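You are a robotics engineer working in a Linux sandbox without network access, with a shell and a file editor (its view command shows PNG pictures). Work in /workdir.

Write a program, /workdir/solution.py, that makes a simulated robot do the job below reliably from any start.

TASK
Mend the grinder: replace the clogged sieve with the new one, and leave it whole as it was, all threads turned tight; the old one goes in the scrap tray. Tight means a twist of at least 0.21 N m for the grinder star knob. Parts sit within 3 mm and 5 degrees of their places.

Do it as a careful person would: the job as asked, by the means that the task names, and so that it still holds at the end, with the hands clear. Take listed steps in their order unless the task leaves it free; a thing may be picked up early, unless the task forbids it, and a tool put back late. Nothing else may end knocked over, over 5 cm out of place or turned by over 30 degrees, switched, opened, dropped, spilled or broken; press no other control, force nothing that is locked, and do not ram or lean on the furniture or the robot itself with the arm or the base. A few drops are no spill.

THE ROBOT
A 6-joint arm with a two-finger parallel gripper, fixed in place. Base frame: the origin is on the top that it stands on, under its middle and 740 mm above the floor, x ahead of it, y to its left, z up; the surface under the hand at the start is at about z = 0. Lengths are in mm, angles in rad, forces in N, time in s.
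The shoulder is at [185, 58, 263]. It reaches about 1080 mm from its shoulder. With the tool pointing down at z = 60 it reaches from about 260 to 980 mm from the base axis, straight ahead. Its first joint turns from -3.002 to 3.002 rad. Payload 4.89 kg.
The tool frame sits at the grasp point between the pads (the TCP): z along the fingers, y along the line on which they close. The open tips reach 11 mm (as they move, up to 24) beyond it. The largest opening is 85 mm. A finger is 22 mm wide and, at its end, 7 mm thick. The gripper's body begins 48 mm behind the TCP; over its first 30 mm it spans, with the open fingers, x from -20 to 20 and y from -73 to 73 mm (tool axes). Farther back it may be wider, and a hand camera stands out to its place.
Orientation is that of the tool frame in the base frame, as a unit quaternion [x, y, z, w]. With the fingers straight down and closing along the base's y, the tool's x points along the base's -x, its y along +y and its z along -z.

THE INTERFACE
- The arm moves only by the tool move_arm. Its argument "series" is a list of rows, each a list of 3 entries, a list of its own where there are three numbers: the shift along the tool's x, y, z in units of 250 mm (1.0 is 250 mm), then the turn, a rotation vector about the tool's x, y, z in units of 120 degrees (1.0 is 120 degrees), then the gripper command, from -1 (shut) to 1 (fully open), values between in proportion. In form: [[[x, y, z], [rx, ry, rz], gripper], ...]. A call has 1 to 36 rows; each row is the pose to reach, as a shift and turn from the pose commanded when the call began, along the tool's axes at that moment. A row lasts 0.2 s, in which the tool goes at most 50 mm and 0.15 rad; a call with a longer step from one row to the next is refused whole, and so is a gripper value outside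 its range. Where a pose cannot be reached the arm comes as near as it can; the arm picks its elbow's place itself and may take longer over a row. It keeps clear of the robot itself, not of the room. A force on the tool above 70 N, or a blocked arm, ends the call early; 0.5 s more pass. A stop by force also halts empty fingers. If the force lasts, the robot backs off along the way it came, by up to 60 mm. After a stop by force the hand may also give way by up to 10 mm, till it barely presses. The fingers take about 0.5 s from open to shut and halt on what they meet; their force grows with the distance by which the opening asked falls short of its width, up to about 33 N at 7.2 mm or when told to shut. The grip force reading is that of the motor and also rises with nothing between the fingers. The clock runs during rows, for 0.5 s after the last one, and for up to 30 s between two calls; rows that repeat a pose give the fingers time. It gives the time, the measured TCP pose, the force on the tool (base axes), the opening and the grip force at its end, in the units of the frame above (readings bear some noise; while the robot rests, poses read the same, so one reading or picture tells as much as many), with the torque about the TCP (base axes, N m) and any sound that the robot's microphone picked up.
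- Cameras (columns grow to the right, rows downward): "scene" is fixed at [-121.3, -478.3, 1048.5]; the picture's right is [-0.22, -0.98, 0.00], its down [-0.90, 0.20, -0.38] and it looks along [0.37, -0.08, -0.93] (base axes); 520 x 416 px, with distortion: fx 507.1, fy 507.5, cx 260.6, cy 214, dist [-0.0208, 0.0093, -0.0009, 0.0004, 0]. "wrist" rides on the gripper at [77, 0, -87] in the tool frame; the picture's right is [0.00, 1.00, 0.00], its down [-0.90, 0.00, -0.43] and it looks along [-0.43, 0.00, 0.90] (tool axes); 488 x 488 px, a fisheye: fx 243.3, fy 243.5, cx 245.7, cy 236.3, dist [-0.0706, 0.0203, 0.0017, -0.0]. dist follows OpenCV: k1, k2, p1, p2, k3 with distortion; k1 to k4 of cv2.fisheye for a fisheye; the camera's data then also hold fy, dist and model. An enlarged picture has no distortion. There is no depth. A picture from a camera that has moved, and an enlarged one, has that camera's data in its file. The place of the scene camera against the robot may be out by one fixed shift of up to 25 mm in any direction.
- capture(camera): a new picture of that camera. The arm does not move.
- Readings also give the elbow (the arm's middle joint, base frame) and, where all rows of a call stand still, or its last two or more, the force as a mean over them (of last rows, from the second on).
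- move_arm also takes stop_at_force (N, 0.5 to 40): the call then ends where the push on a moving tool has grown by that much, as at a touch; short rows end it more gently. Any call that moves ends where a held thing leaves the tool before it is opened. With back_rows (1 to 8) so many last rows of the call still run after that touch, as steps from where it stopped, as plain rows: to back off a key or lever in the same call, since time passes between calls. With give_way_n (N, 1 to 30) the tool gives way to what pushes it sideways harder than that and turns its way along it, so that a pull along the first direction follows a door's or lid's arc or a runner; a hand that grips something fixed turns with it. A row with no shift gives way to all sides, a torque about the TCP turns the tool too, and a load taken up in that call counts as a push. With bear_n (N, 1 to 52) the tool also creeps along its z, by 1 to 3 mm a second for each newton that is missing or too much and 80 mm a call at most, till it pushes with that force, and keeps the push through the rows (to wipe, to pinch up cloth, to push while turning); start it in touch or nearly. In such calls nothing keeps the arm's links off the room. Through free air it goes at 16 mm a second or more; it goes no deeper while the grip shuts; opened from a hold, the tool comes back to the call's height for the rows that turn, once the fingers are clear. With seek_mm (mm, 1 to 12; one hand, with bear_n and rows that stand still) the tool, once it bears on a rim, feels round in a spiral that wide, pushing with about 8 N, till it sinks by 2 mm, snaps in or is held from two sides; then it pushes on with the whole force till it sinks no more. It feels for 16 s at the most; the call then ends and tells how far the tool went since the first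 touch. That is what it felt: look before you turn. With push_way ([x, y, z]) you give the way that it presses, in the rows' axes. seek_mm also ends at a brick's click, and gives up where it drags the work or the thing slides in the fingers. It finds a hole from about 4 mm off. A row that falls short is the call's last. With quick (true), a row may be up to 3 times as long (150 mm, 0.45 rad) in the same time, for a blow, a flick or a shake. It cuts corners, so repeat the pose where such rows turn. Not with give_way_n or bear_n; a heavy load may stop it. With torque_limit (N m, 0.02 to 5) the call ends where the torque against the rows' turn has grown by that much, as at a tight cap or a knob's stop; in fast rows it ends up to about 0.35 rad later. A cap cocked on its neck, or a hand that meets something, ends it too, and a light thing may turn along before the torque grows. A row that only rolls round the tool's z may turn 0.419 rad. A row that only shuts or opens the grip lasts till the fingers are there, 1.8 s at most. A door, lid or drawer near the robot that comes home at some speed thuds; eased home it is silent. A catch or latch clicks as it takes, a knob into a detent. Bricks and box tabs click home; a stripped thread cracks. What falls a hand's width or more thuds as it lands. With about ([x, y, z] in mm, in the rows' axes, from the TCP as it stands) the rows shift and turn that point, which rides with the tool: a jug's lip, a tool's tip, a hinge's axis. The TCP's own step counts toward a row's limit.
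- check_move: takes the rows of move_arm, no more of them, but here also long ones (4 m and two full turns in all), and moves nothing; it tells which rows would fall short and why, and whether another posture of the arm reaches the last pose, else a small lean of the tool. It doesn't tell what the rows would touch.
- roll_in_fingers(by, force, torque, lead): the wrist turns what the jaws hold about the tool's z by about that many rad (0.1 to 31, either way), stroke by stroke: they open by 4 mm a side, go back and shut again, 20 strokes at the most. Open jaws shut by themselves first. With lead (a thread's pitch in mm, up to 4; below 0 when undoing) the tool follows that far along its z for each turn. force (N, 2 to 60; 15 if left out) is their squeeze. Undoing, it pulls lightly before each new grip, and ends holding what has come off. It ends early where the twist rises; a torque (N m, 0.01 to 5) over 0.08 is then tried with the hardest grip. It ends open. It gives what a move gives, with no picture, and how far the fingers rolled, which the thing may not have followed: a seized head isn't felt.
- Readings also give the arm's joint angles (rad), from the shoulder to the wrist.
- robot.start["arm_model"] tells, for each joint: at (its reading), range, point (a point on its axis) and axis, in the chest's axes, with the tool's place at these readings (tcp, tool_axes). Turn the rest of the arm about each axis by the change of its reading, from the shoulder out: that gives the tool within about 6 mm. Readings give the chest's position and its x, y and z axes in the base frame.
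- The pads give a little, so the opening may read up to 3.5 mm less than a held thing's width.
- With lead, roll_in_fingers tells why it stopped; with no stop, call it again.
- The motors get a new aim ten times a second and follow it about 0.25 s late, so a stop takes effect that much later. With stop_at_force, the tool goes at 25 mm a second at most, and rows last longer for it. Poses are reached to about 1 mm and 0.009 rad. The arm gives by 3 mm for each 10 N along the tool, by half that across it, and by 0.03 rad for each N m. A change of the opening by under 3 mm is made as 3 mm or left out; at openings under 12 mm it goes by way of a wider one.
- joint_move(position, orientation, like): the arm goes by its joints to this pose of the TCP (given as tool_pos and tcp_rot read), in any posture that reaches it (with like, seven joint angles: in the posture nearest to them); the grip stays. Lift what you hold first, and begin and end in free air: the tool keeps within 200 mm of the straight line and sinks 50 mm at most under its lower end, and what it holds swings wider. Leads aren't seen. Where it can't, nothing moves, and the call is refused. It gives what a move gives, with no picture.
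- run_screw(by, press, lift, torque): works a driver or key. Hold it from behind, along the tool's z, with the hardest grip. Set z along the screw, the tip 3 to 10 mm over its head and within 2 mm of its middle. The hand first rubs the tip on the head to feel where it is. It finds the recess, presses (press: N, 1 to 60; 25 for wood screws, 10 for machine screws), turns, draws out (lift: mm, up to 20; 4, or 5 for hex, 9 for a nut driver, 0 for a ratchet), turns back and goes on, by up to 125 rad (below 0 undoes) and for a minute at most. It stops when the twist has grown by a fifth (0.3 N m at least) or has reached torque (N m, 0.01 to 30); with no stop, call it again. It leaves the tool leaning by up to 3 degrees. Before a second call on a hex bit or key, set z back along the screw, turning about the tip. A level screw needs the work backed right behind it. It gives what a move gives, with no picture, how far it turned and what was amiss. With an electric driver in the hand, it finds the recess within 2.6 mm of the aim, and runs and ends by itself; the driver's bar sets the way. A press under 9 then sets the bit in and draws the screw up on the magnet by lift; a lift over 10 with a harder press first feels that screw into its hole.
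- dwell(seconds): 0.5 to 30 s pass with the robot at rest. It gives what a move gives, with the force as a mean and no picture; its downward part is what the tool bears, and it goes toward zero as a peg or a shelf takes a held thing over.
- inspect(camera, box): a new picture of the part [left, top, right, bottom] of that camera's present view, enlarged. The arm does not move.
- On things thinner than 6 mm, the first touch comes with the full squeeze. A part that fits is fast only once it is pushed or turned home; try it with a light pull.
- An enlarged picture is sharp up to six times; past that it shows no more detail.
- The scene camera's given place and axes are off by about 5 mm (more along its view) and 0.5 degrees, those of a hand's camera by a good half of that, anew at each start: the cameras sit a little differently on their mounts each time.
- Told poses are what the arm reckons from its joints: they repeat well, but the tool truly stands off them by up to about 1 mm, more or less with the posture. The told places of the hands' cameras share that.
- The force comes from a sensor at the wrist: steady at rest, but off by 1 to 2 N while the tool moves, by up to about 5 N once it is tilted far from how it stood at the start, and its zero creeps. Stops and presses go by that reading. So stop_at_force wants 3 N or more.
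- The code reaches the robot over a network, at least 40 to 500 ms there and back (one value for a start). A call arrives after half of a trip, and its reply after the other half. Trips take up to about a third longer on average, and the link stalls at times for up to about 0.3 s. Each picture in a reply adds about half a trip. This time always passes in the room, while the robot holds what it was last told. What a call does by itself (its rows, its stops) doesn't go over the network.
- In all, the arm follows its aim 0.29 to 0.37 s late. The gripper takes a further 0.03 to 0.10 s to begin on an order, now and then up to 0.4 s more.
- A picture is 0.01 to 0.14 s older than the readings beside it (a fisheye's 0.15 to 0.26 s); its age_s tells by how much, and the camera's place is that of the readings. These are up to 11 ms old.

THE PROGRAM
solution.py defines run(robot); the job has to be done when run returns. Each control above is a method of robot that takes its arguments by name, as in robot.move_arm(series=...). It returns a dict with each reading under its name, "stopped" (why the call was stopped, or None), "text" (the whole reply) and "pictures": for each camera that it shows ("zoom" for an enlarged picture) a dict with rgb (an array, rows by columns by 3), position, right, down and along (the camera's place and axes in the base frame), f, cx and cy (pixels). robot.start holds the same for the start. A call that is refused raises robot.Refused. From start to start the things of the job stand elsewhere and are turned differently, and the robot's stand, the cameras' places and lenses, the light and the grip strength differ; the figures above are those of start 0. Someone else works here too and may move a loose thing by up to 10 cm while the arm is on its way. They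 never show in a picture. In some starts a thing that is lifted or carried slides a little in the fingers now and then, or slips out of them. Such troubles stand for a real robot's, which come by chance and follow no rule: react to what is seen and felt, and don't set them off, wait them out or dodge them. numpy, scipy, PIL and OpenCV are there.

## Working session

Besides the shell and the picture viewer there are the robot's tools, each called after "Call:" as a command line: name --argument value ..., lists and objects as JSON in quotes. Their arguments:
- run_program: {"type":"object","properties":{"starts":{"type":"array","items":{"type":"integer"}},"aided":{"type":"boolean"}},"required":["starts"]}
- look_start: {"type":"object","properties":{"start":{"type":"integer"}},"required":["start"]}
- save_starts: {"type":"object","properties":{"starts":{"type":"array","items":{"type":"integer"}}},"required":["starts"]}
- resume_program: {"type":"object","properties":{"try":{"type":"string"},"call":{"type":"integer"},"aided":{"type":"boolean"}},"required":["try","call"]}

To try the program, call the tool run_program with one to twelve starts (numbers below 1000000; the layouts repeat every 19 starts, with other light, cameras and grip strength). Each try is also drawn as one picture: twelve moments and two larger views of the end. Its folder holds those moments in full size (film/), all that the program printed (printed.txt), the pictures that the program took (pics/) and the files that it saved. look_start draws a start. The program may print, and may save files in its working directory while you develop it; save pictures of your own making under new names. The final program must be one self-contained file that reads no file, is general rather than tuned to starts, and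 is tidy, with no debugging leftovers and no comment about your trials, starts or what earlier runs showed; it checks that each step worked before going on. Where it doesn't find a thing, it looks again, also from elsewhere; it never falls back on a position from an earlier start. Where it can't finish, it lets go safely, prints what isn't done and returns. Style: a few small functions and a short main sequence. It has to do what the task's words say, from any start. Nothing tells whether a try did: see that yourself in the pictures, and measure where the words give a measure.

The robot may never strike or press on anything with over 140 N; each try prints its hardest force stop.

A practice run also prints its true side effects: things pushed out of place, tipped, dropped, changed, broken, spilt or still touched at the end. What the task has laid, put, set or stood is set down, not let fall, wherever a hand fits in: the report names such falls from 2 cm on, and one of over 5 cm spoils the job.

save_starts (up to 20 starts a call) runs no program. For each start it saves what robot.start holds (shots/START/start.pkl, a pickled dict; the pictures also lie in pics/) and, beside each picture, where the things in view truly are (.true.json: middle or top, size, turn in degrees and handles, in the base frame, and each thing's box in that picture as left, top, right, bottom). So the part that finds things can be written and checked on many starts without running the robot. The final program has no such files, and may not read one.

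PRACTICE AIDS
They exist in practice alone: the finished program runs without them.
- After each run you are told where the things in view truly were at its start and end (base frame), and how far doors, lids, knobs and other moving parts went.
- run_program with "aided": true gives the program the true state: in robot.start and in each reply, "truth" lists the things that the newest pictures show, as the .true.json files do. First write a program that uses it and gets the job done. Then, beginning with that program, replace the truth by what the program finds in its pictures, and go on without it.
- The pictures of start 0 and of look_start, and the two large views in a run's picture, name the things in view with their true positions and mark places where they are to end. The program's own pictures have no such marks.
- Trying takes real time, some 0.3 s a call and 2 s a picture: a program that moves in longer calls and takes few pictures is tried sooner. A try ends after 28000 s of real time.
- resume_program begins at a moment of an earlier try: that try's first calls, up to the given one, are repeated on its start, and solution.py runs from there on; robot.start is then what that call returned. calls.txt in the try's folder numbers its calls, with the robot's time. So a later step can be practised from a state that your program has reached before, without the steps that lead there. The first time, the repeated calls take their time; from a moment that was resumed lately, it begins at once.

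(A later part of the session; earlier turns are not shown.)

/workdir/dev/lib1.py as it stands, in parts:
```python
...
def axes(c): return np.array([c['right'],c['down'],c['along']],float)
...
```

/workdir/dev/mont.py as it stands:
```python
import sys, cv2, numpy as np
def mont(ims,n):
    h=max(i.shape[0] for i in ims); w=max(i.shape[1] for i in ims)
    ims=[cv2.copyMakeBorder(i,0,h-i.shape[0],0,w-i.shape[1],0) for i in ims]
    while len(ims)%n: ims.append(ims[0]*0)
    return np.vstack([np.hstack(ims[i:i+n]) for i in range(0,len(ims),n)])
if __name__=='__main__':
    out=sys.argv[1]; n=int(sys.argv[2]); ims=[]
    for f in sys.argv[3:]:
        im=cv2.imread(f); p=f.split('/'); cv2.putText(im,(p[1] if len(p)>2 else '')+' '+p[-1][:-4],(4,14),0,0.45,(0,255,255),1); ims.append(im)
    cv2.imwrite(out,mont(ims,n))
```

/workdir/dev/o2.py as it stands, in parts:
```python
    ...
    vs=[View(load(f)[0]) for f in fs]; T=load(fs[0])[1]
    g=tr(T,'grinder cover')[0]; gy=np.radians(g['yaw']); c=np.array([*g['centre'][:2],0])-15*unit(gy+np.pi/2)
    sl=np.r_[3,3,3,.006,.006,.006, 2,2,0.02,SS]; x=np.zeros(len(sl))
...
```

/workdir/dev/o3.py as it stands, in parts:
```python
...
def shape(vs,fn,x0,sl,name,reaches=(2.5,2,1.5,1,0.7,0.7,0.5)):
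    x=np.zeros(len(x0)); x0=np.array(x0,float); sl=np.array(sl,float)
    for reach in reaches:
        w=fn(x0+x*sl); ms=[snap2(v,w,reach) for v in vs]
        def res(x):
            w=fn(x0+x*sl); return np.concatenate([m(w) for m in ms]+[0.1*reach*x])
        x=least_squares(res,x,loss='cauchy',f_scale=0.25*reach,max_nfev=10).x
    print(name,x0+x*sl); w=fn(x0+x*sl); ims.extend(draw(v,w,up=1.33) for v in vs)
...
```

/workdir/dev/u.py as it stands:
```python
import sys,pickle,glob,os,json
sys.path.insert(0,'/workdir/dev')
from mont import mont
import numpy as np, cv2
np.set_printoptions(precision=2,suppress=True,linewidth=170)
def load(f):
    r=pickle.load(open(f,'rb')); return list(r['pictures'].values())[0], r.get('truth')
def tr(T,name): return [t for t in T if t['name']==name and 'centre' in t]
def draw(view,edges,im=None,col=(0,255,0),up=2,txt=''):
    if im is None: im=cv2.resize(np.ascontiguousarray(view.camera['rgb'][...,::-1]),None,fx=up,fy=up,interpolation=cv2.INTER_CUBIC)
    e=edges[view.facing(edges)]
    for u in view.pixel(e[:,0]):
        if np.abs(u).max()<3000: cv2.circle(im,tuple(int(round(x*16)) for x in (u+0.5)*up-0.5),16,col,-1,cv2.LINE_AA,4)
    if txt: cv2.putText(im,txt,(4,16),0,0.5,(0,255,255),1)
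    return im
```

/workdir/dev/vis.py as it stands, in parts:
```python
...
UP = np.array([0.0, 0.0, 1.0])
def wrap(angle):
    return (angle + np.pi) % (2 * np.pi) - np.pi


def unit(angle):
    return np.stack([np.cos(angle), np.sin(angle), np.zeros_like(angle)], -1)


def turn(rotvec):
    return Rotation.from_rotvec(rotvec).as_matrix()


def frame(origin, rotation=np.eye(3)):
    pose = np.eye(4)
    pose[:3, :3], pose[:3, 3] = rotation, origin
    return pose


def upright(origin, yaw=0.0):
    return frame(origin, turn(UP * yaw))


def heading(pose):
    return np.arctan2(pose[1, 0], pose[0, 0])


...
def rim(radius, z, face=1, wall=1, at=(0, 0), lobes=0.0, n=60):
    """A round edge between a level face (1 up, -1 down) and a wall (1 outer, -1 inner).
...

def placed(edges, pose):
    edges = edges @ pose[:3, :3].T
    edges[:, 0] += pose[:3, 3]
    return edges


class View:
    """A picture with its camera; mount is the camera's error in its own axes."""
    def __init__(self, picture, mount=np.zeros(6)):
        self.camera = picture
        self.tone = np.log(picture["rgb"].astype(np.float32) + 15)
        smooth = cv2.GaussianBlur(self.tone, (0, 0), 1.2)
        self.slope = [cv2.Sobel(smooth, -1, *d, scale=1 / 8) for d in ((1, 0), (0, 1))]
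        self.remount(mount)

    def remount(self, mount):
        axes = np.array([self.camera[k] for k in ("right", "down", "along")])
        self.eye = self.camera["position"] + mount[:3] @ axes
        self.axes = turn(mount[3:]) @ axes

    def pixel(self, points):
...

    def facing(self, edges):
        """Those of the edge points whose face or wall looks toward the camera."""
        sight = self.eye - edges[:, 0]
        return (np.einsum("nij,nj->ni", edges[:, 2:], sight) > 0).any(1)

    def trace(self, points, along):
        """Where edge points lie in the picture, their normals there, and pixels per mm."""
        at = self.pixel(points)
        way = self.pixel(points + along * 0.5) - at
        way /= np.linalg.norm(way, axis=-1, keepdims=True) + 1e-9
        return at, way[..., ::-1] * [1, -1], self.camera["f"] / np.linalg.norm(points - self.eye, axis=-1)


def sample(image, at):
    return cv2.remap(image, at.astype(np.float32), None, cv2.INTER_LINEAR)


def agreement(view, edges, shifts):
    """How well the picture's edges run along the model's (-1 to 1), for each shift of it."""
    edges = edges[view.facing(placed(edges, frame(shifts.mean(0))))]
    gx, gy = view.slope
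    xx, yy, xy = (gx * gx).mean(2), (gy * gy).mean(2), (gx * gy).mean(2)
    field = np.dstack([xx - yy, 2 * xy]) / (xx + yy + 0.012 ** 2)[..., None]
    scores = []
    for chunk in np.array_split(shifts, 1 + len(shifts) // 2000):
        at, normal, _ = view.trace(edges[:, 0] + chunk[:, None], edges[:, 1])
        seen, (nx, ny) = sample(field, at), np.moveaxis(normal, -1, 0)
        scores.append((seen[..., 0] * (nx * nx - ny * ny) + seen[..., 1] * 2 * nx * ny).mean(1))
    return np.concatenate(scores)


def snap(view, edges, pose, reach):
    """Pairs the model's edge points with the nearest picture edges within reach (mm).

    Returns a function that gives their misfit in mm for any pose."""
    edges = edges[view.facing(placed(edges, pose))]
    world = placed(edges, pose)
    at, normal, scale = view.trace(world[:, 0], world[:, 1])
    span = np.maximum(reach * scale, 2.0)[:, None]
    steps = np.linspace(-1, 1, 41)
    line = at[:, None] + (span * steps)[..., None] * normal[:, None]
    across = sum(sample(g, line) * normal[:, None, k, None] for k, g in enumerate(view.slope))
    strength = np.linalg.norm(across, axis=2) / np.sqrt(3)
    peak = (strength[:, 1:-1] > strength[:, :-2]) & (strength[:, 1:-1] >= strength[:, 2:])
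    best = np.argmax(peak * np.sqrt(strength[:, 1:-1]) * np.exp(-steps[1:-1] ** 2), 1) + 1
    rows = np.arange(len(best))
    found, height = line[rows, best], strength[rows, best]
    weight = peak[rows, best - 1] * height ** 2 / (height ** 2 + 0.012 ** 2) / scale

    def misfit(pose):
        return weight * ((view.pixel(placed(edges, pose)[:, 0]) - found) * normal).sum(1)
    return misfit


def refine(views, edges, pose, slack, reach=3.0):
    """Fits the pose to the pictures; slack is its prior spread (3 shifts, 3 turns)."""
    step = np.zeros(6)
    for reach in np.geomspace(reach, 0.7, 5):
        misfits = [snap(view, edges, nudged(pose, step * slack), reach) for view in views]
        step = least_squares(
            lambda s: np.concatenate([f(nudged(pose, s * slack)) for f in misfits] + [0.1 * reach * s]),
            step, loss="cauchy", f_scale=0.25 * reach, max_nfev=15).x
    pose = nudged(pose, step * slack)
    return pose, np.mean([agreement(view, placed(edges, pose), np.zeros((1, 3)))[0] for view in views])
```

View /workdir/dev/a.png

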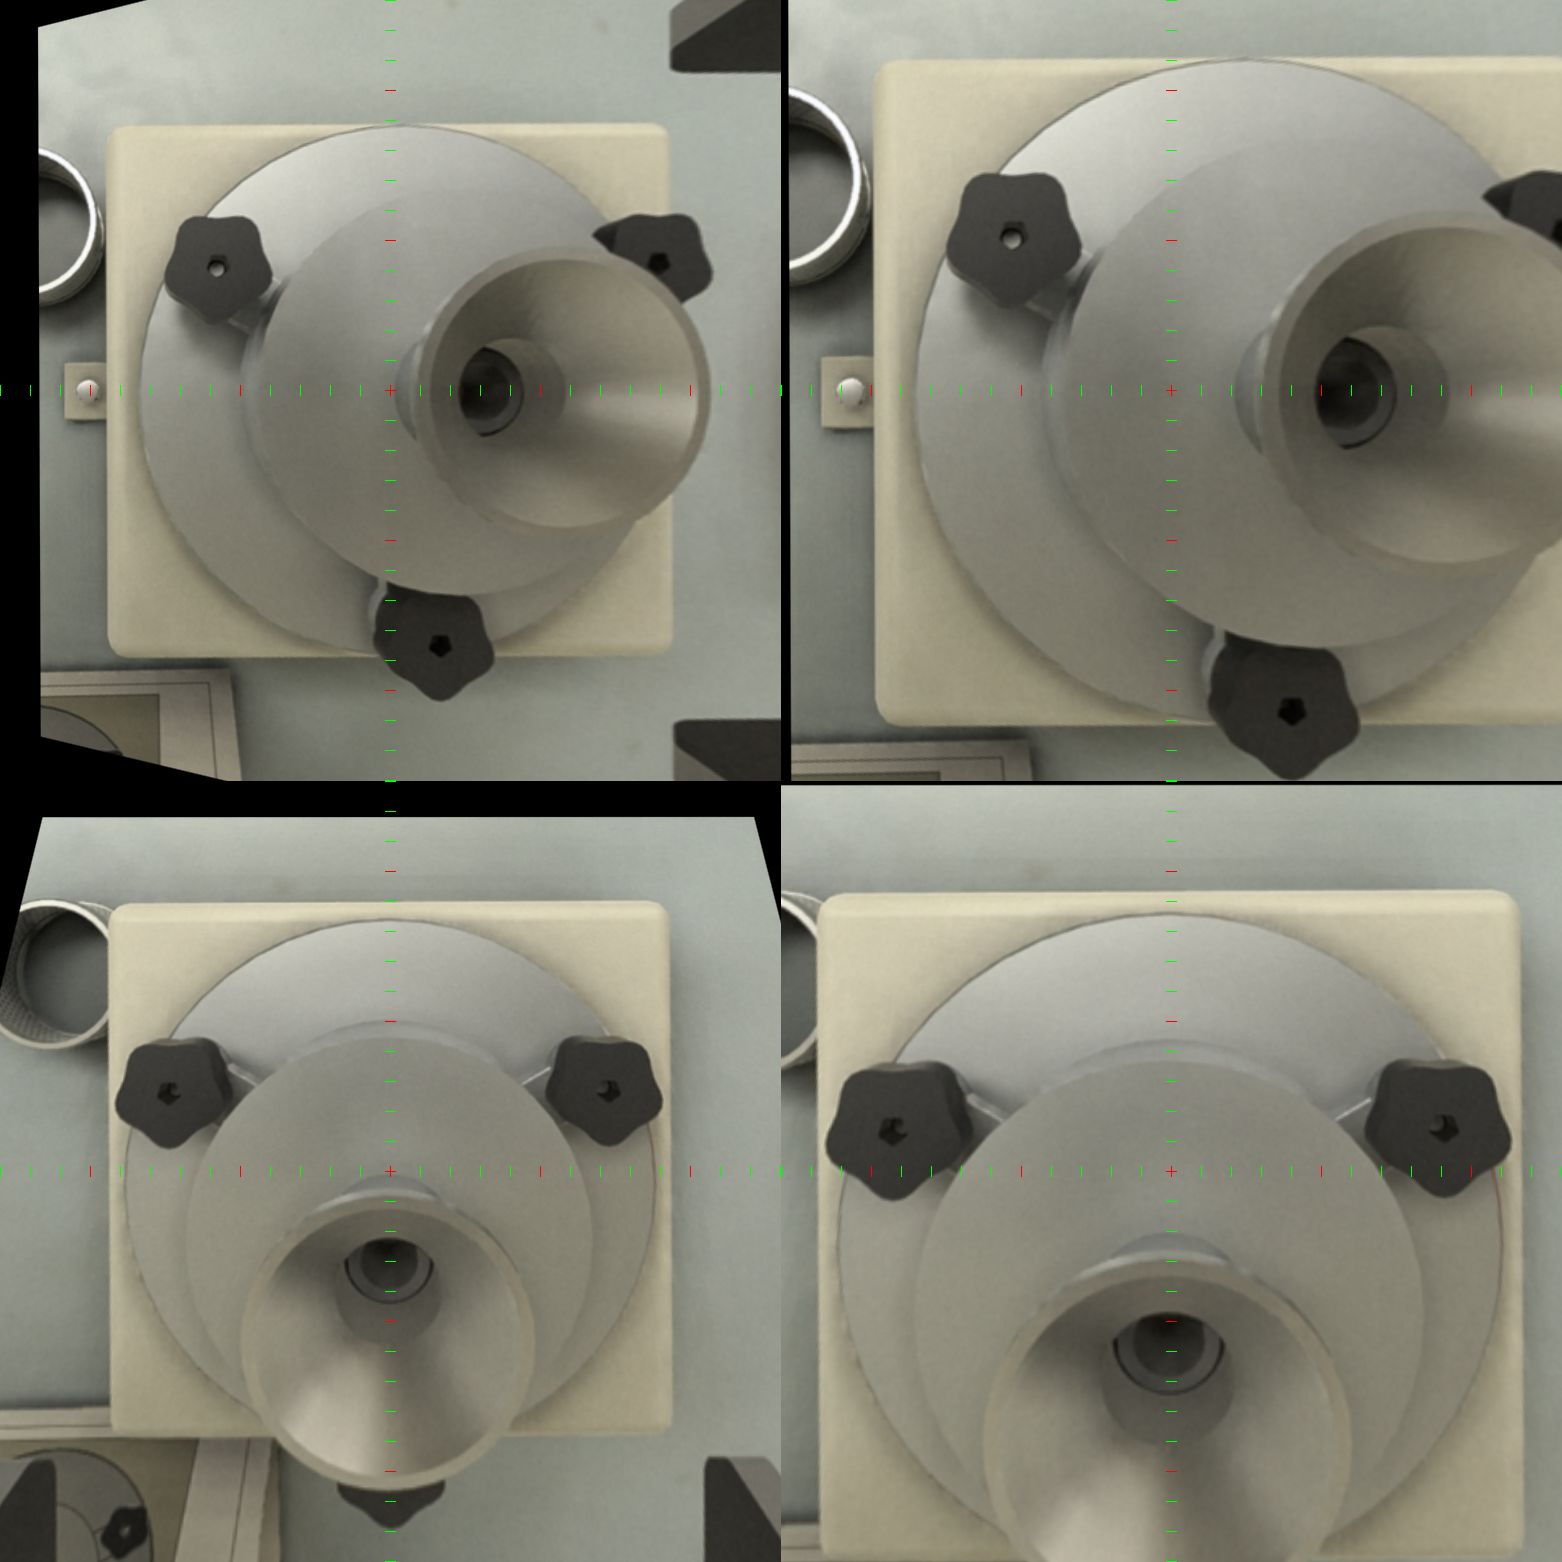

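```bash
cd /workdir/dev; python3 - <<'E'
s=open('vis.py').read()
s=s.replace('''def placed(edges, pose):''','''def rectangle(half_x, half_y, z, n=20):
    """The four upper edges of a box, in the form that rim gives."""
    rows = []
    for out in unit(np.arange(4) * np.pi / 2):
        along = np.cross(UP, out)
        rows += [[(out + t * along) * [half_x, half_y, 0] + UP * z, along, UP, out]
                 for t in np.linspace(-0.85, 0.85, n)]
    return np.array(rows)


def grid(middle, half, step):
    t = np.arange(-half, half + step / 2, step)
    x, y = np.meshgrid(t, t)
    return np.dstack([x, y, 0 * x]) + middle


def placed(edges, pose):''')
a=s.index('def agreement'); b=s.index('def snap')
s=s[:a]+'''def agreement(view, edges, shifts=np.zeros((1, 3))):
    """How well the picture's edges run along the model's (-1 to 1), for each shift of it."""
    scores = []
    for chunk in np.array_split(shifts, 1 + len(shifts) // 2000):
        points = edges[:, 0] + chunk[:, None]
        at, normal, _ = view.trace(points, edges[:, 1])
        seen, (nx, ny) = sample(view.grain, at), np.moveaxis(normal, -1, 0)
        scores.append(np.average(seen[..., 0] * (nx * nx - ny * ny) + seen[..., 1] * 2 * nx * ny,
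                                 axis=1, weights=view.facing(edges, points)))
    return np.concatenate(scores)


def search(view, edges, places, turns=(np.eye(3),), count=1, apart=15):
    """The poses, among these places and turns, at which the model matches the picture best."""
    places = places.reshape(-1, 3)
    places = places[view.shows(places)]
    scores = np.array([agreement(view, placed(edges, frame(0, t)), places) for t in turns])
    best, found = scores.max(0), []
    while len(found) < count and best.max(initial=0) > 0:
        i = best.argmax()
        found.append((best[i], frame(places[i], turns[scores[:, i].argmax()])))
        best[np.linalg.norm(places - places[i], axis=1) < apart] = 0
    return found


'''+s[b:]
a=s.index('    def facing'); b=s.index('    def trace')
s=s[:a]+'''    def shows(self, points):
        at = self.pixel(points)
        inside = ((at > 0) & (at < self.tone.shape[1::-1])).all(-1)
        return inside & ((points - self.eye) @ self.axes[2] > 0)

    def facing(self, edges, points=None):
        """Whether the face or the wall at each edge point looks toward the camera."""
        sight = self.eye - (edges[:, 0] if points is None else points)
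        return ((sight * edges[:, 2]).sum(-1) > 0) | ((sight * edges[:, 3]).sum(-1) > 0)

'''+s[b:]
s=s.replace('''        self.remount(mount)

''','''        gx, gy = self.slope
        xx, yy, xy = (gx * gx).mean(2), (gy * gy).mean(2), (gx * gy).mean(2)
        self.grain = np.dstack([xx - yy, 2 * xy]) / (xx + yy + 0.012 ** 2)[..., None]
        self.remount(mount)

''',1)
open('vis.py','w').write(s)
E
cat > models.py <<'E'
from vis import *
STUDS = np.radians([210.0, 90.0, 330.0])
KNOB = np.concatenate([rim(14.2, 21, lobes=1.16), rim(2.9, 21, wall=-1, lobes=0.2, n=15), rim(14.2, 8, face=-1, lobes=1.16)])
SIEVE = np.concatenate([rim(28.4, 34), rim(26.1, 34, wall=-1), rim(28.4, 0, face=-1, n=30), rim(26.1, 0, face=-1, wall=-1, n=30)])
ROUND = np.concatenate([rim(84.2, 82, n=48), rim(52, 126, n=24), rim(28, 175, n=24)])
GRINDER = np.concatenate([rim(84.2, 82, n=90), rim(52, 126), rim(28, 175), rim(25.4, 175, wall=-1)]
   + [placed(KNOB[:75], upright(70 * unit(a) + UP * 90, np.radians(18))) for a in STUDS])
BOX = rectangle(95, 90, 65)
E
cat > o5.py <<'E'
from u import *
from models import *
import time
yaws=[turn(UP*a) for a in np.radians(np.arange(0,360,5))]
OUT=np.concatenate([GRINDER[::3],BOX])
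def find(v,places):
    c=search(v,ROUND,places,count=5)
    r=[(search(v,OUT,grid(p[:3,3],6,2),yaws)[0],s) for s,p in c]
    return sorted(r,key=lambda x:-x[0][0])
P=grid(np.zeros(3),950,5); rr=np.linalg.norm(P,axis=2); P=P[(rr>300)&(rr<950)]
for s in range(19):
    st=pickle.load(open(f'../shots/{s}/start.pkl','rb')); T=json.load(open(f'../shots/{s}/pics/000_scene.true.json')); T=T if isinstance(T,list) else T['things']
    g=tr(T,'grinder cover')[0]; gy=np.radians(g['yaw']); c=np.array([*g['centre'][:2],0])-15*unit(gy+np.pi/2)
    t0=time.time(); v=View(st['pictures']['scene']); r=find(v,P)
    print(s,'%.1fs'%(time.time()-t0),[(round(q,2),round(s0,2),int(np.linalg.norm(p[:3,3]-c)),int(np.degrees(wrap(heading(p)-gy)))) for (q,p),s0 in r].__repr__().replace('np.float64',''))
for s in (0,1,3,4,5,6,7,8,9,11,12):
    pic,T=load(glob.glob(f'/workdir/runs/013_start{s}/v001*.pkl')[0]); v=View(pic)
    g=tr(T,'grinder cover')[0]; gy=np.radians(g['yaw']); c=np.array([*g['centre'][:2],0])-15*unit(gy+np.pi/2)
    r=find(v,grid(c+[11,13,0],300,4))
    print(s,[(round(q,2),round(s0,2),int(np.linalg.norm(p[:3,3]-c)),int(np.degrees(wrap(heading(p)-gy)))) for (q,p),s0 in r].__repr__().replace('np.float64',''))
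E
time python3 o5.py
```

```text
0 1.0s [((0.71), (0.6), 18, 0), ((0.42), (0.43), 21, -180), ((0.26), (0.36), 199, -175), ((0.23), (0.4), 213, 75), ((0.21), (0.43), 214, 80)]
1 1.5s [((0.47), (0.41), 32, 0), ((0.29), (0.35), 1168, 165), ((0.29), (0.33), 1152, 165), ((0.25), (0.33), 1016, -54), ((0.22), (0.33), 1015, -150)]
2 1.0s [((0.72), (0.57), 18, 0), ((0.4), (0.38), 23, 0), ((0.25), (0.38), 202, -180), ((0.22), (0.43), 218, 65), ((0.21), (0.44), 217, 160)]
3 1.1s [((0.65), (0.52), 22, 0), ((0.27), (0.42), 245, -4), ((0.25), (0.49), 266, -114), ((0.24), (0.41), 282, 109), ((0.2), (0.44), 271, 125)]
4 1.4s [((0.58), (0.51), 4, 0), ((0.25), (0.39), 309, 99), ((0.24), (0.34), 314, 99), ((0.19), (0.35), 278, -109), ((0.19), (0.41), 297, -80)]
5 1.0s [((0.68), (0.61), 15, 0), ((0.41), (0.39), 20, 0), ((0.33), (0.39), 20, -9), ((0.23), (0.37), 196, -9), ((0.21), (0.41), 216, 54)]
6 1.2s [((0.65), (0.58), 9, 0), ((0.25), (0.38), 246, -90), ((0.24), (0.48), 246, -110), ((0.24), (0.4), 236, 165), ((0.24), (0.41), 265, -9)]
7 1.3s [((0.53), (0.44), 17, 0), ((0.29), (0.3), 553, -90), ((0.21), (0.3), 307, -95), ((0.19), (0.27), 299, -99), ((0.17), (0.29), 298, -90)]
8 1.3s [((0.47), (0.49), 22, 0), ((0.36), (0.35), 1027, -170), ((0.36), (0.4), 1024, -170), ((0.35), (0.35), 1497, 70), ((0.34), (0.35), 997, -80)]
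9 1.3s [((0.48), (0.52), 37, 0), ((0.36), (0.36), 1076, -60), ((0.35), (0.32), 1088, -49), ((0.31), (0.31), 1056, -54), ((0.28), (0.31), 1053, 9)]
10 1.1s [((0.63), (0.51), 20, 0), ((0.23), (0.38), 247, -90), ((0.22), (0.37), 216, 170), ((0.22), (0.39), 250, -90), ((0.2), (0.42), 243, 80)]
11 1.7s [((0.51), (0.48), 15, 0), ((0.26), (0.31), 335, 0), ((0.23), (0.36), 337, 104), ((0.21), (0.31), 339, 104), ((0.19), (0.32), 329, 109)]
12 1.4s [((0.54), (0.47), 12, 0), ((0.32), (0.37), 1192, -19), ((0.29), (0.32), 1174, -104), ((0.19), (0.31), 315, 90), ((0.18), (0.3), 319, 0)]
13 2.0s [((0.69), (0.46), 19, 0), ((0.34), (0.48), 204, -4), ((0.3), (0.49), 223, -19), ((0.29), (0.56), 222, -19), ((0.24), (0.44), 235, -109)]
14 1.2s [((0.69), (0.58), 12, 0), ((0.43), (0.43), 23, 85), ((0.26), (0.4), 253, 80), ((0.24), (0.43), 389, 9), ((0.23), (0.48), 256, -90)]
15 1.3s [((0.51), (0.49), 31, 0), ((0.29), (0.31), 1167, -160), ((0.29), (0.36), 1164, -160), ((0.22), (0.31), 1135, -90), ((0.19), (0.33), 196, 80)]
16 1.4s [((0.59), (0.47), 10, 0), ((0.24), (0.41), 308, 109), ((0.22), (0.37), 294, 75), ((0.21), (0.35), 302, 170), ((0.2), (0.39), 302, -85)]
17 1.1s [((0.65), (0.57), 13, 0), ((0.25), (0.42), 300, 110), ((0.24), (0.41), 261, -24), ((0.22), (0.46), 274, -34), ((0.22), (0.38), 293, 120)]
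18 1.0s [((0.64), (0.54), 20, 0), ((0.43), (0.44), 23, 0), ((0.23), (0.43), 274, 75), ((0.22), (0.42), 281, -90), ((0.2), (0.4), 277, 85)]
0 [((0.63), (0.42), 7, 0), ((0.29), (0.26), 14, -85), ((0.27), (0.29), 19, -180), ((0.23), (0.26), 179, -180), ((0.18), (0.26), 151, 149)]
1 [((0.65), (0.49), 4, 0), ((0.34), (0.34), 7, -90), ((0.24), (0.27), 397, -170), ((0.23), (0.29), 304, -14), ((0.2), (0.28), 200, 4)]
3 [((0.67), (0.43), 5, 0), ((0.33), (0.33), 14, 9), ((0.22), (0.26), 185, -180), ((0.22), (0.27), 179, -99), ((0.16), (0.26), 263, 80)]
4 [((0.58), (0.48), 1, 0), ((0.37), (0.32), 9, 90), ((0.23), (0.28), 185, -175), ((0.22), (0.3), 41, 95), ((0.19), (0.28), 209, 0)]
5 [((0.66), (0.46), 5, 0), ((0.36), (0.33), 11, 4), ((0.34), (0.3), 13, 0), ((0.25), (0.28), 45, 90), ((0.17), (0.29), 175, -9)]
6 [((0.61), (0.43), 3, 0), ((0.31), (0.35), 15, 9), ((0.29), (0.33), 410, -170), ((0.26), (0.28), 24, -175), ((0.18), (0.28), 156, 154)]
7 [((0.66), (0.49), 3, 0), ((0.33), (0.35), 5, 90), ((0.25), (0.26), 21, -170), ((0.2), (0.25), 189, -180), ((0.2), (0.26), 183, 95)]
8 [((0.6), (0.47), 1, 0), ((0.35), (0.3), 9, 0), ((0.29), (0.27), 13, 95), ((0.24), (0.27), 331, -180), ((0.23), (0.27), 204, 0)]
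9 [((0.63), (0.43), 5, 0), ((0.35), (0.3), 13, 9), ((0.23), (0.3), 194, -175), ((0.22), (0.28), 400, -60), ((0.22), (0.29), 191, 90)]
11 [((0.66), (0.49), 1, 0), ((0.31), (0.32), 13, 9), ((0.25), (0.3), 390, -80), ((0.25), (0.28), 27, -180), ((0.19), (0.27), 261, 99)]
12 [((0.68), (0.53), 1, 0), ((0.32), (0.32), 19, 14), ((0.25), (0.29), 403, -160), ((0.24), (0.27), 400, -160), ((0.24), (0.28), 397, -145)]
real	0m35.549s
user	0m36.999s
sys	0m1.028s
```

```bash
cd /workdir/dev; cat > o6.py <<'E'
from u import *
from models import *
import time
for s in range(19):
    st=pickle.load(open(f'../shots/{s}/start.pkl','rb')); T=json.load(open(f'../shots/{s}/pics/000_scene.true.json')); T=T if isinstance(T,list) else T['things']
    c=np.array(tr(T,'grinder cover')[0]['centre'])*[1,1,0]; n=np.array(tr(T,'new sieve')[0]['centre'])*[1,1,0]
    t0=time.time(); v=View(st['pictures']['scene']); r=search(v,SIEVE[::3],grid(c,400,3),count=4)
    print(s,'%.1fs'%(time.time()-t0),[(float(round(q,2)),int(np.linalg.norm(p[:3,3]-n))) for q,p in r])
for s in (0,1,3,4,5,6,7,8,9,11,12):
  for k in ('v001','v009','v010','v011'):
    pic,T=load(glob.glob(f'/workdir/runs/013_start{s}/{k}*.pkl')[0]); v=View(pic)
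    if not tr(T,'new sieve'): print(s,k,'not in view'); continue
    n=np.array(tr(T,'new sieve')[0]['centre'])*[1,1,0]
    r=search(v,SIEVE[::3],grid(n+[1,1,0],400,2.5) if k<'v011' else grid(n,30,1),count=4)
    r2=[refine([v],SIEVE,p,np.array([3,3,0,0,0,0.]),3) for q,p in r]
    print(s,k,[(float(round(q,2)),float(round(q2,2)),int(np.linalg.norm(p[:3,3]-n))) for (q,_),(p,q2) in zip(r,r2)])
E
time python3 o6.py
```

```text
0 0.6s [(0.71, 20), (0.64, 186), (0.51, 109), (0.51, 289)]
1 0.6s [(0.83, 34), (0.52, 242), (0.48, 425), (0.48, 308)]
2 0.6s [(0.79, 20), (0.58, 439), (0.54, 159), (0.53, 221)]
3 0.6s [(0.8, 21), (0.52, 233), (0.5, 315), (0.5, 204)]
4 0.6s [(0.78, 1), (0.5, 348), (0.47, 235), (0.46, 347)]
5 0.7s [(0.81, 14), (0.67, 331), (0.53, 261), (0.51, 23)]
6 0.7s [(0.89, 12), (0.7, 272), (0.57, 18), (0.55, 336)]
7 0.6s [(0.84, 17), (0.46, 56), (0.44, 184), (0.43, 176)]
8 0.6s [(0.83, 26), (0.52, 324), (0.47, 188), (0.46, 45)]
9 0.6s [(0.84, 43), (0.54, 7), (0.48, 335), (0.48, 196)]
10 0.7s [(0.74, 21), (0.56, 183), (0.55, 108), (0.54, 88)]
11 0.7s [(0.78, 15), (0.47, 294), (0.46, 28), (0.44, 373)]
12 0.7s [(0.78, 10), (0.5, 230), (0.5, 318), (0.49, 235)]
13 0.7s [(0.92, 20), (0.82, 242), (0.6, 15), (0.57, 260)]
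14 0.7s [(0.9, 16), (0.69, 266), (0.6, 494), (0.58, 273)]
15 0.6s [(0.86, 26), (0.58, 478), (0.54, 417), (0.53, 368)]
16 0.7s [(0.82, 9), (0.56, 414), (0.47, 177), (0.46, 199)]
17 0.7s [(0.79, 8), (0.57, 279), (0.57, 36), (0.49, 50)]
18 0.7s [(0.82, 18), (0.51, 191), (0.5, 194), (0.49, 213)]
0 v001 [(0.66, 0.59, 13), (0.6, 0.59, 143), (0.49, 0.43, 394), (0.46, 0.5, 129)]
0 v009 [(0.72, 0.71, 131), (0.68, 0.6, 6), (0.5, 0.4, 113), (0.44, 0.45, 204)]
0 v010 [(0.82, 0.73, 7), (0.5, 0.46, 19), (0.46, 0.38, 394), (0.44, 0.44, 333)]
0 v011 [(0.77, 0.81, 6), (0.21, 0.18, 22), (0.14, 0.05, 13), (0.12, 0.11, 17)]
1 v001 [(0.74, 0.73, 6), (0.66, 0.63, 231), (0.51, 0.5, 236), (0.5, 0.46, 20)]
1 v009 [(0.78, 0.76, 6), (0.68, 0.67, 199), (0.48, 0.4, 335), (0.47, 0.41, 19)]
1 v010 [(0.7, 0.74, 3), (0.55, 0.48, 219), (0.51, 0.5, 353), (0.51, 0.51, 313)]
1 v011 [(0.71, 0.8, 3), (0.22, 0.15, 10), (0.18, 0.1, 17), (0.12, 0.04, 32)]
3 v001 [(0.77, 0.73, 1), (0.64, 0.61, 276), (0.53, 0.51, 193), (0.52, 0.47, 280)]
3 v009 [(0.84, 0.82, 4), (0.7, 0.69, 248), (0.56, 0.56, 247), (0.48, 0.4, 299)]
3 v010 [(0.72, 0.74, 5), (0.48, 0.44, 289), (0.47, 0.43, 257), (0.47, 0.37, 300)]
3 v011 [(0.7, 0.74, 4), (0.22, 0.23, 19), (0.16, 0.14, 16), (0.15, 0.1, 13)]
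4 v001 [(0.74, 0.67, 7), (0.68, 0.64, 245), (0.6, 0.52, 30), (0.53, 0.52, 277)]
4 v009 [(0.74, 0.7, 5), (0.64, 0.61, 221), (0.49, 0.47, 259), (0.49, 0.45, 376)]
4 v010 [(0.69, 0.67, 1), (0.61, 0.53, 347), (0.54, 0.51, 367), (0.49, 0.48, 339)]
4 v011 [(0.47, 0.48, 2), (0.21, 0.16, 15), (0.16, 0.08, 18), (0.13, 0.07, 17)]
5 v001 [(0.74, 0.74, 5), (0.68, 0.68, 340), (0.6, 0.53, 383), (0.6, 0.58, 345)]
5 v009 [(0.84, 0.78, 5), (0.74, 0.69, 307), (0.56, 0.55, 232), (0.53, 0.43, 290)]
5 v010 [(0.78, 0.75, 3), (0.65, 0.57, 370), (0.51, 0.49, 289), (0.46, 0.46, 509)]
5 v011 [(0.69, 0.71, 3), (0.21, 0.2, 17), (0.2, 0.15, 20), (0.13, 0.07, 26)]
6 v001 [(0.73, 0.76, 5), (0.59, 0.58, 25), (0.55, 0.54, 326), (0.48, 0.45, 457)]
6 v009 [(0.77, 0.76, 7), (0.67, 0.61, 24), (0.61, 0.57, 333), (0.47, 0.43, 252)]
6 v010 [(0.77, 0.83, 3), (0.44, 0.37, 373), (0.44, 0.38, 362), (0.4, 0.34, 414)]
6 v011 [(0.51, 0.49, 3), (0.23, 0.19, 15), (0.15, 0.09, 13), (0.12, 0.05, 15)]
7 v001 [(0.81, 0.73, 2), (0.59, 0.44, 168), (0.5, 0.44, 424), (0.49, 0.48, 189)]
7 v009 [(0.82, 0.76, 3), (0.68, 0.66, 154), (0.48, 0.45, 435), (0.48, 0.39, 140)]
7 v010 [(0.79, 0.79, 5), (0.46, 0.43, 16), (0.46, 0.47, 526), (0.43, 0.39, 452)]
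7 v011 [(0.83, 0.9, 5), (0.25, 0.2, 12), (0.17, 0.09, 15), (0.17, 0.02, 21)]
8 v001 [(0.76, 0.72, 2), (0.6, 0.61, 233), (0.53, 0.49, 23), (0.51, 0.49, 241)]
8 v009 [(0.79, 0.69, 3), (0.64, 0.58, 204), (0.53, 0.51, 338), (0.52, 0.5, 356)]
8 v010 [(0.65, 0.62, 2), (0.55, 0.5, 237), (0.52, 0.51, 332), (0.49, 0.42, 276)]
8 v011 [(0.59, 0.57, 2), (0.18, 0.12, 17), (0.17, 0.1, 17), (0.13, 0.01, 39)]
9 v001 [(0.78, 0.74, 7), (0.64, 0.6, 25), (0.58, 0.57, 215), (0.43, 0.38, 114)]
9 v009 [(0.77, 0.75, 7), (0.69, 0.65, 194), (0.48, 0.41, 355), (0.47, 0.45, 27)]
9 v010 [(0.65, 0.67, 4), (0.57, 0.5, 312), (0.51, 0.47, 347), (0.5, 0.46, 402)]
9 v011 [(0.73, 0.75, 4), (0.19, 0.15, 11), (0.17, 0.12, 29), (0.16, 0.12, 21)]
11 v001 [(0.8, 0.8, 5), (0.66, 0.64, 200), (0.49, 0.43, 452), (0.49, 0.49, 296)]
11 v009 [(0.75, 0.69, 3), (0.72, 0.69, 179), (0.47, 0.45, 276), (0.47, 0.47, 212)]
11 v010 [(0.79, 0.78, 1), (0.49, 0.48, 13), (0.42, 0.39, 15), (0.41, 0.4, 295)]
11 v011 [(0.59, 0.58, 5), (0.29, 0.23, 13), (0.15, 0.08, 22), (0.14, 0.09, 17)]
12 v001 [(0.71, 0.69, 5), (0.61, 0.55, 173), (0.57, 0.58, 156), (0.45, 0.4, 27)]
12 v009 [(0.81, 0.74, 2), (0.64, 0.62, 182), (0.5, 0.48, 16), (0.44, 0.35, 163)]
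12 v010 [(0.77, 0.74, 1), (0.56, 0.58, 188), (0.55, 0.52, 209), (0.46, 0.46, 337)]
12 v011 [(0.64, 0.73, 2), (0.21, 0.16, 14), (0.17, 0.12, 14), (0.15, 0.05, 35)]
real	0m47.412s
user	0m51.450s
sys	0m2.355s
```

```bash
cd /workdir/dev; cat > o7.py <<'E'
from u import *
from models import *
ims=[]
for s in (0,1,3,4,5,6,7,8,9,11,12):
    pic,T=load(glob.glob(f'/workdir/runs/013_start{s}/v001*.pkl')[0]); v=View(pic)
    g=tr(T,'grinder cover')[0]; gy=np.radians(g['yaw']); c=np.array([*g['centre'][:2],0])-15*unit(gy+np.pi/2)
    P=grid(0,420,3)@turn(UP*gy).T+c
    t=sample(cv2.GaussianBlur(v.tone,(0,0),1.2),v.pixel(P))
    ring=np.abs(np.linalg.norm(P-c,axis=2)-200)<50
    hue=t-t.mean(2,keepdims=True); d=np.linalg.norm(hue-np.median(hue[ring],0),axis=2)
    sl=sample(np.sqrt(sum((g**2).mean(2) for g in v.slope)),v.pixel(P))
    dark=t.mean(2)-np.median(t.mean(2)[ring])
    im=np.ascontiguousarray(sample(pic['rgb'],v.pixel(P))[...,::-1])
    o=np.dstack([(dark<-0.8)*255,np.clip(d/0.06,0,1)**3*255,np.clip(sl/0.03,0,1)**3*255]).astype(np.uint8)
    ims+=[im,o]
cv2.imwrite('a.png',mont(ims,6))
E
python3 o7.py
```

```text
(no output)
```

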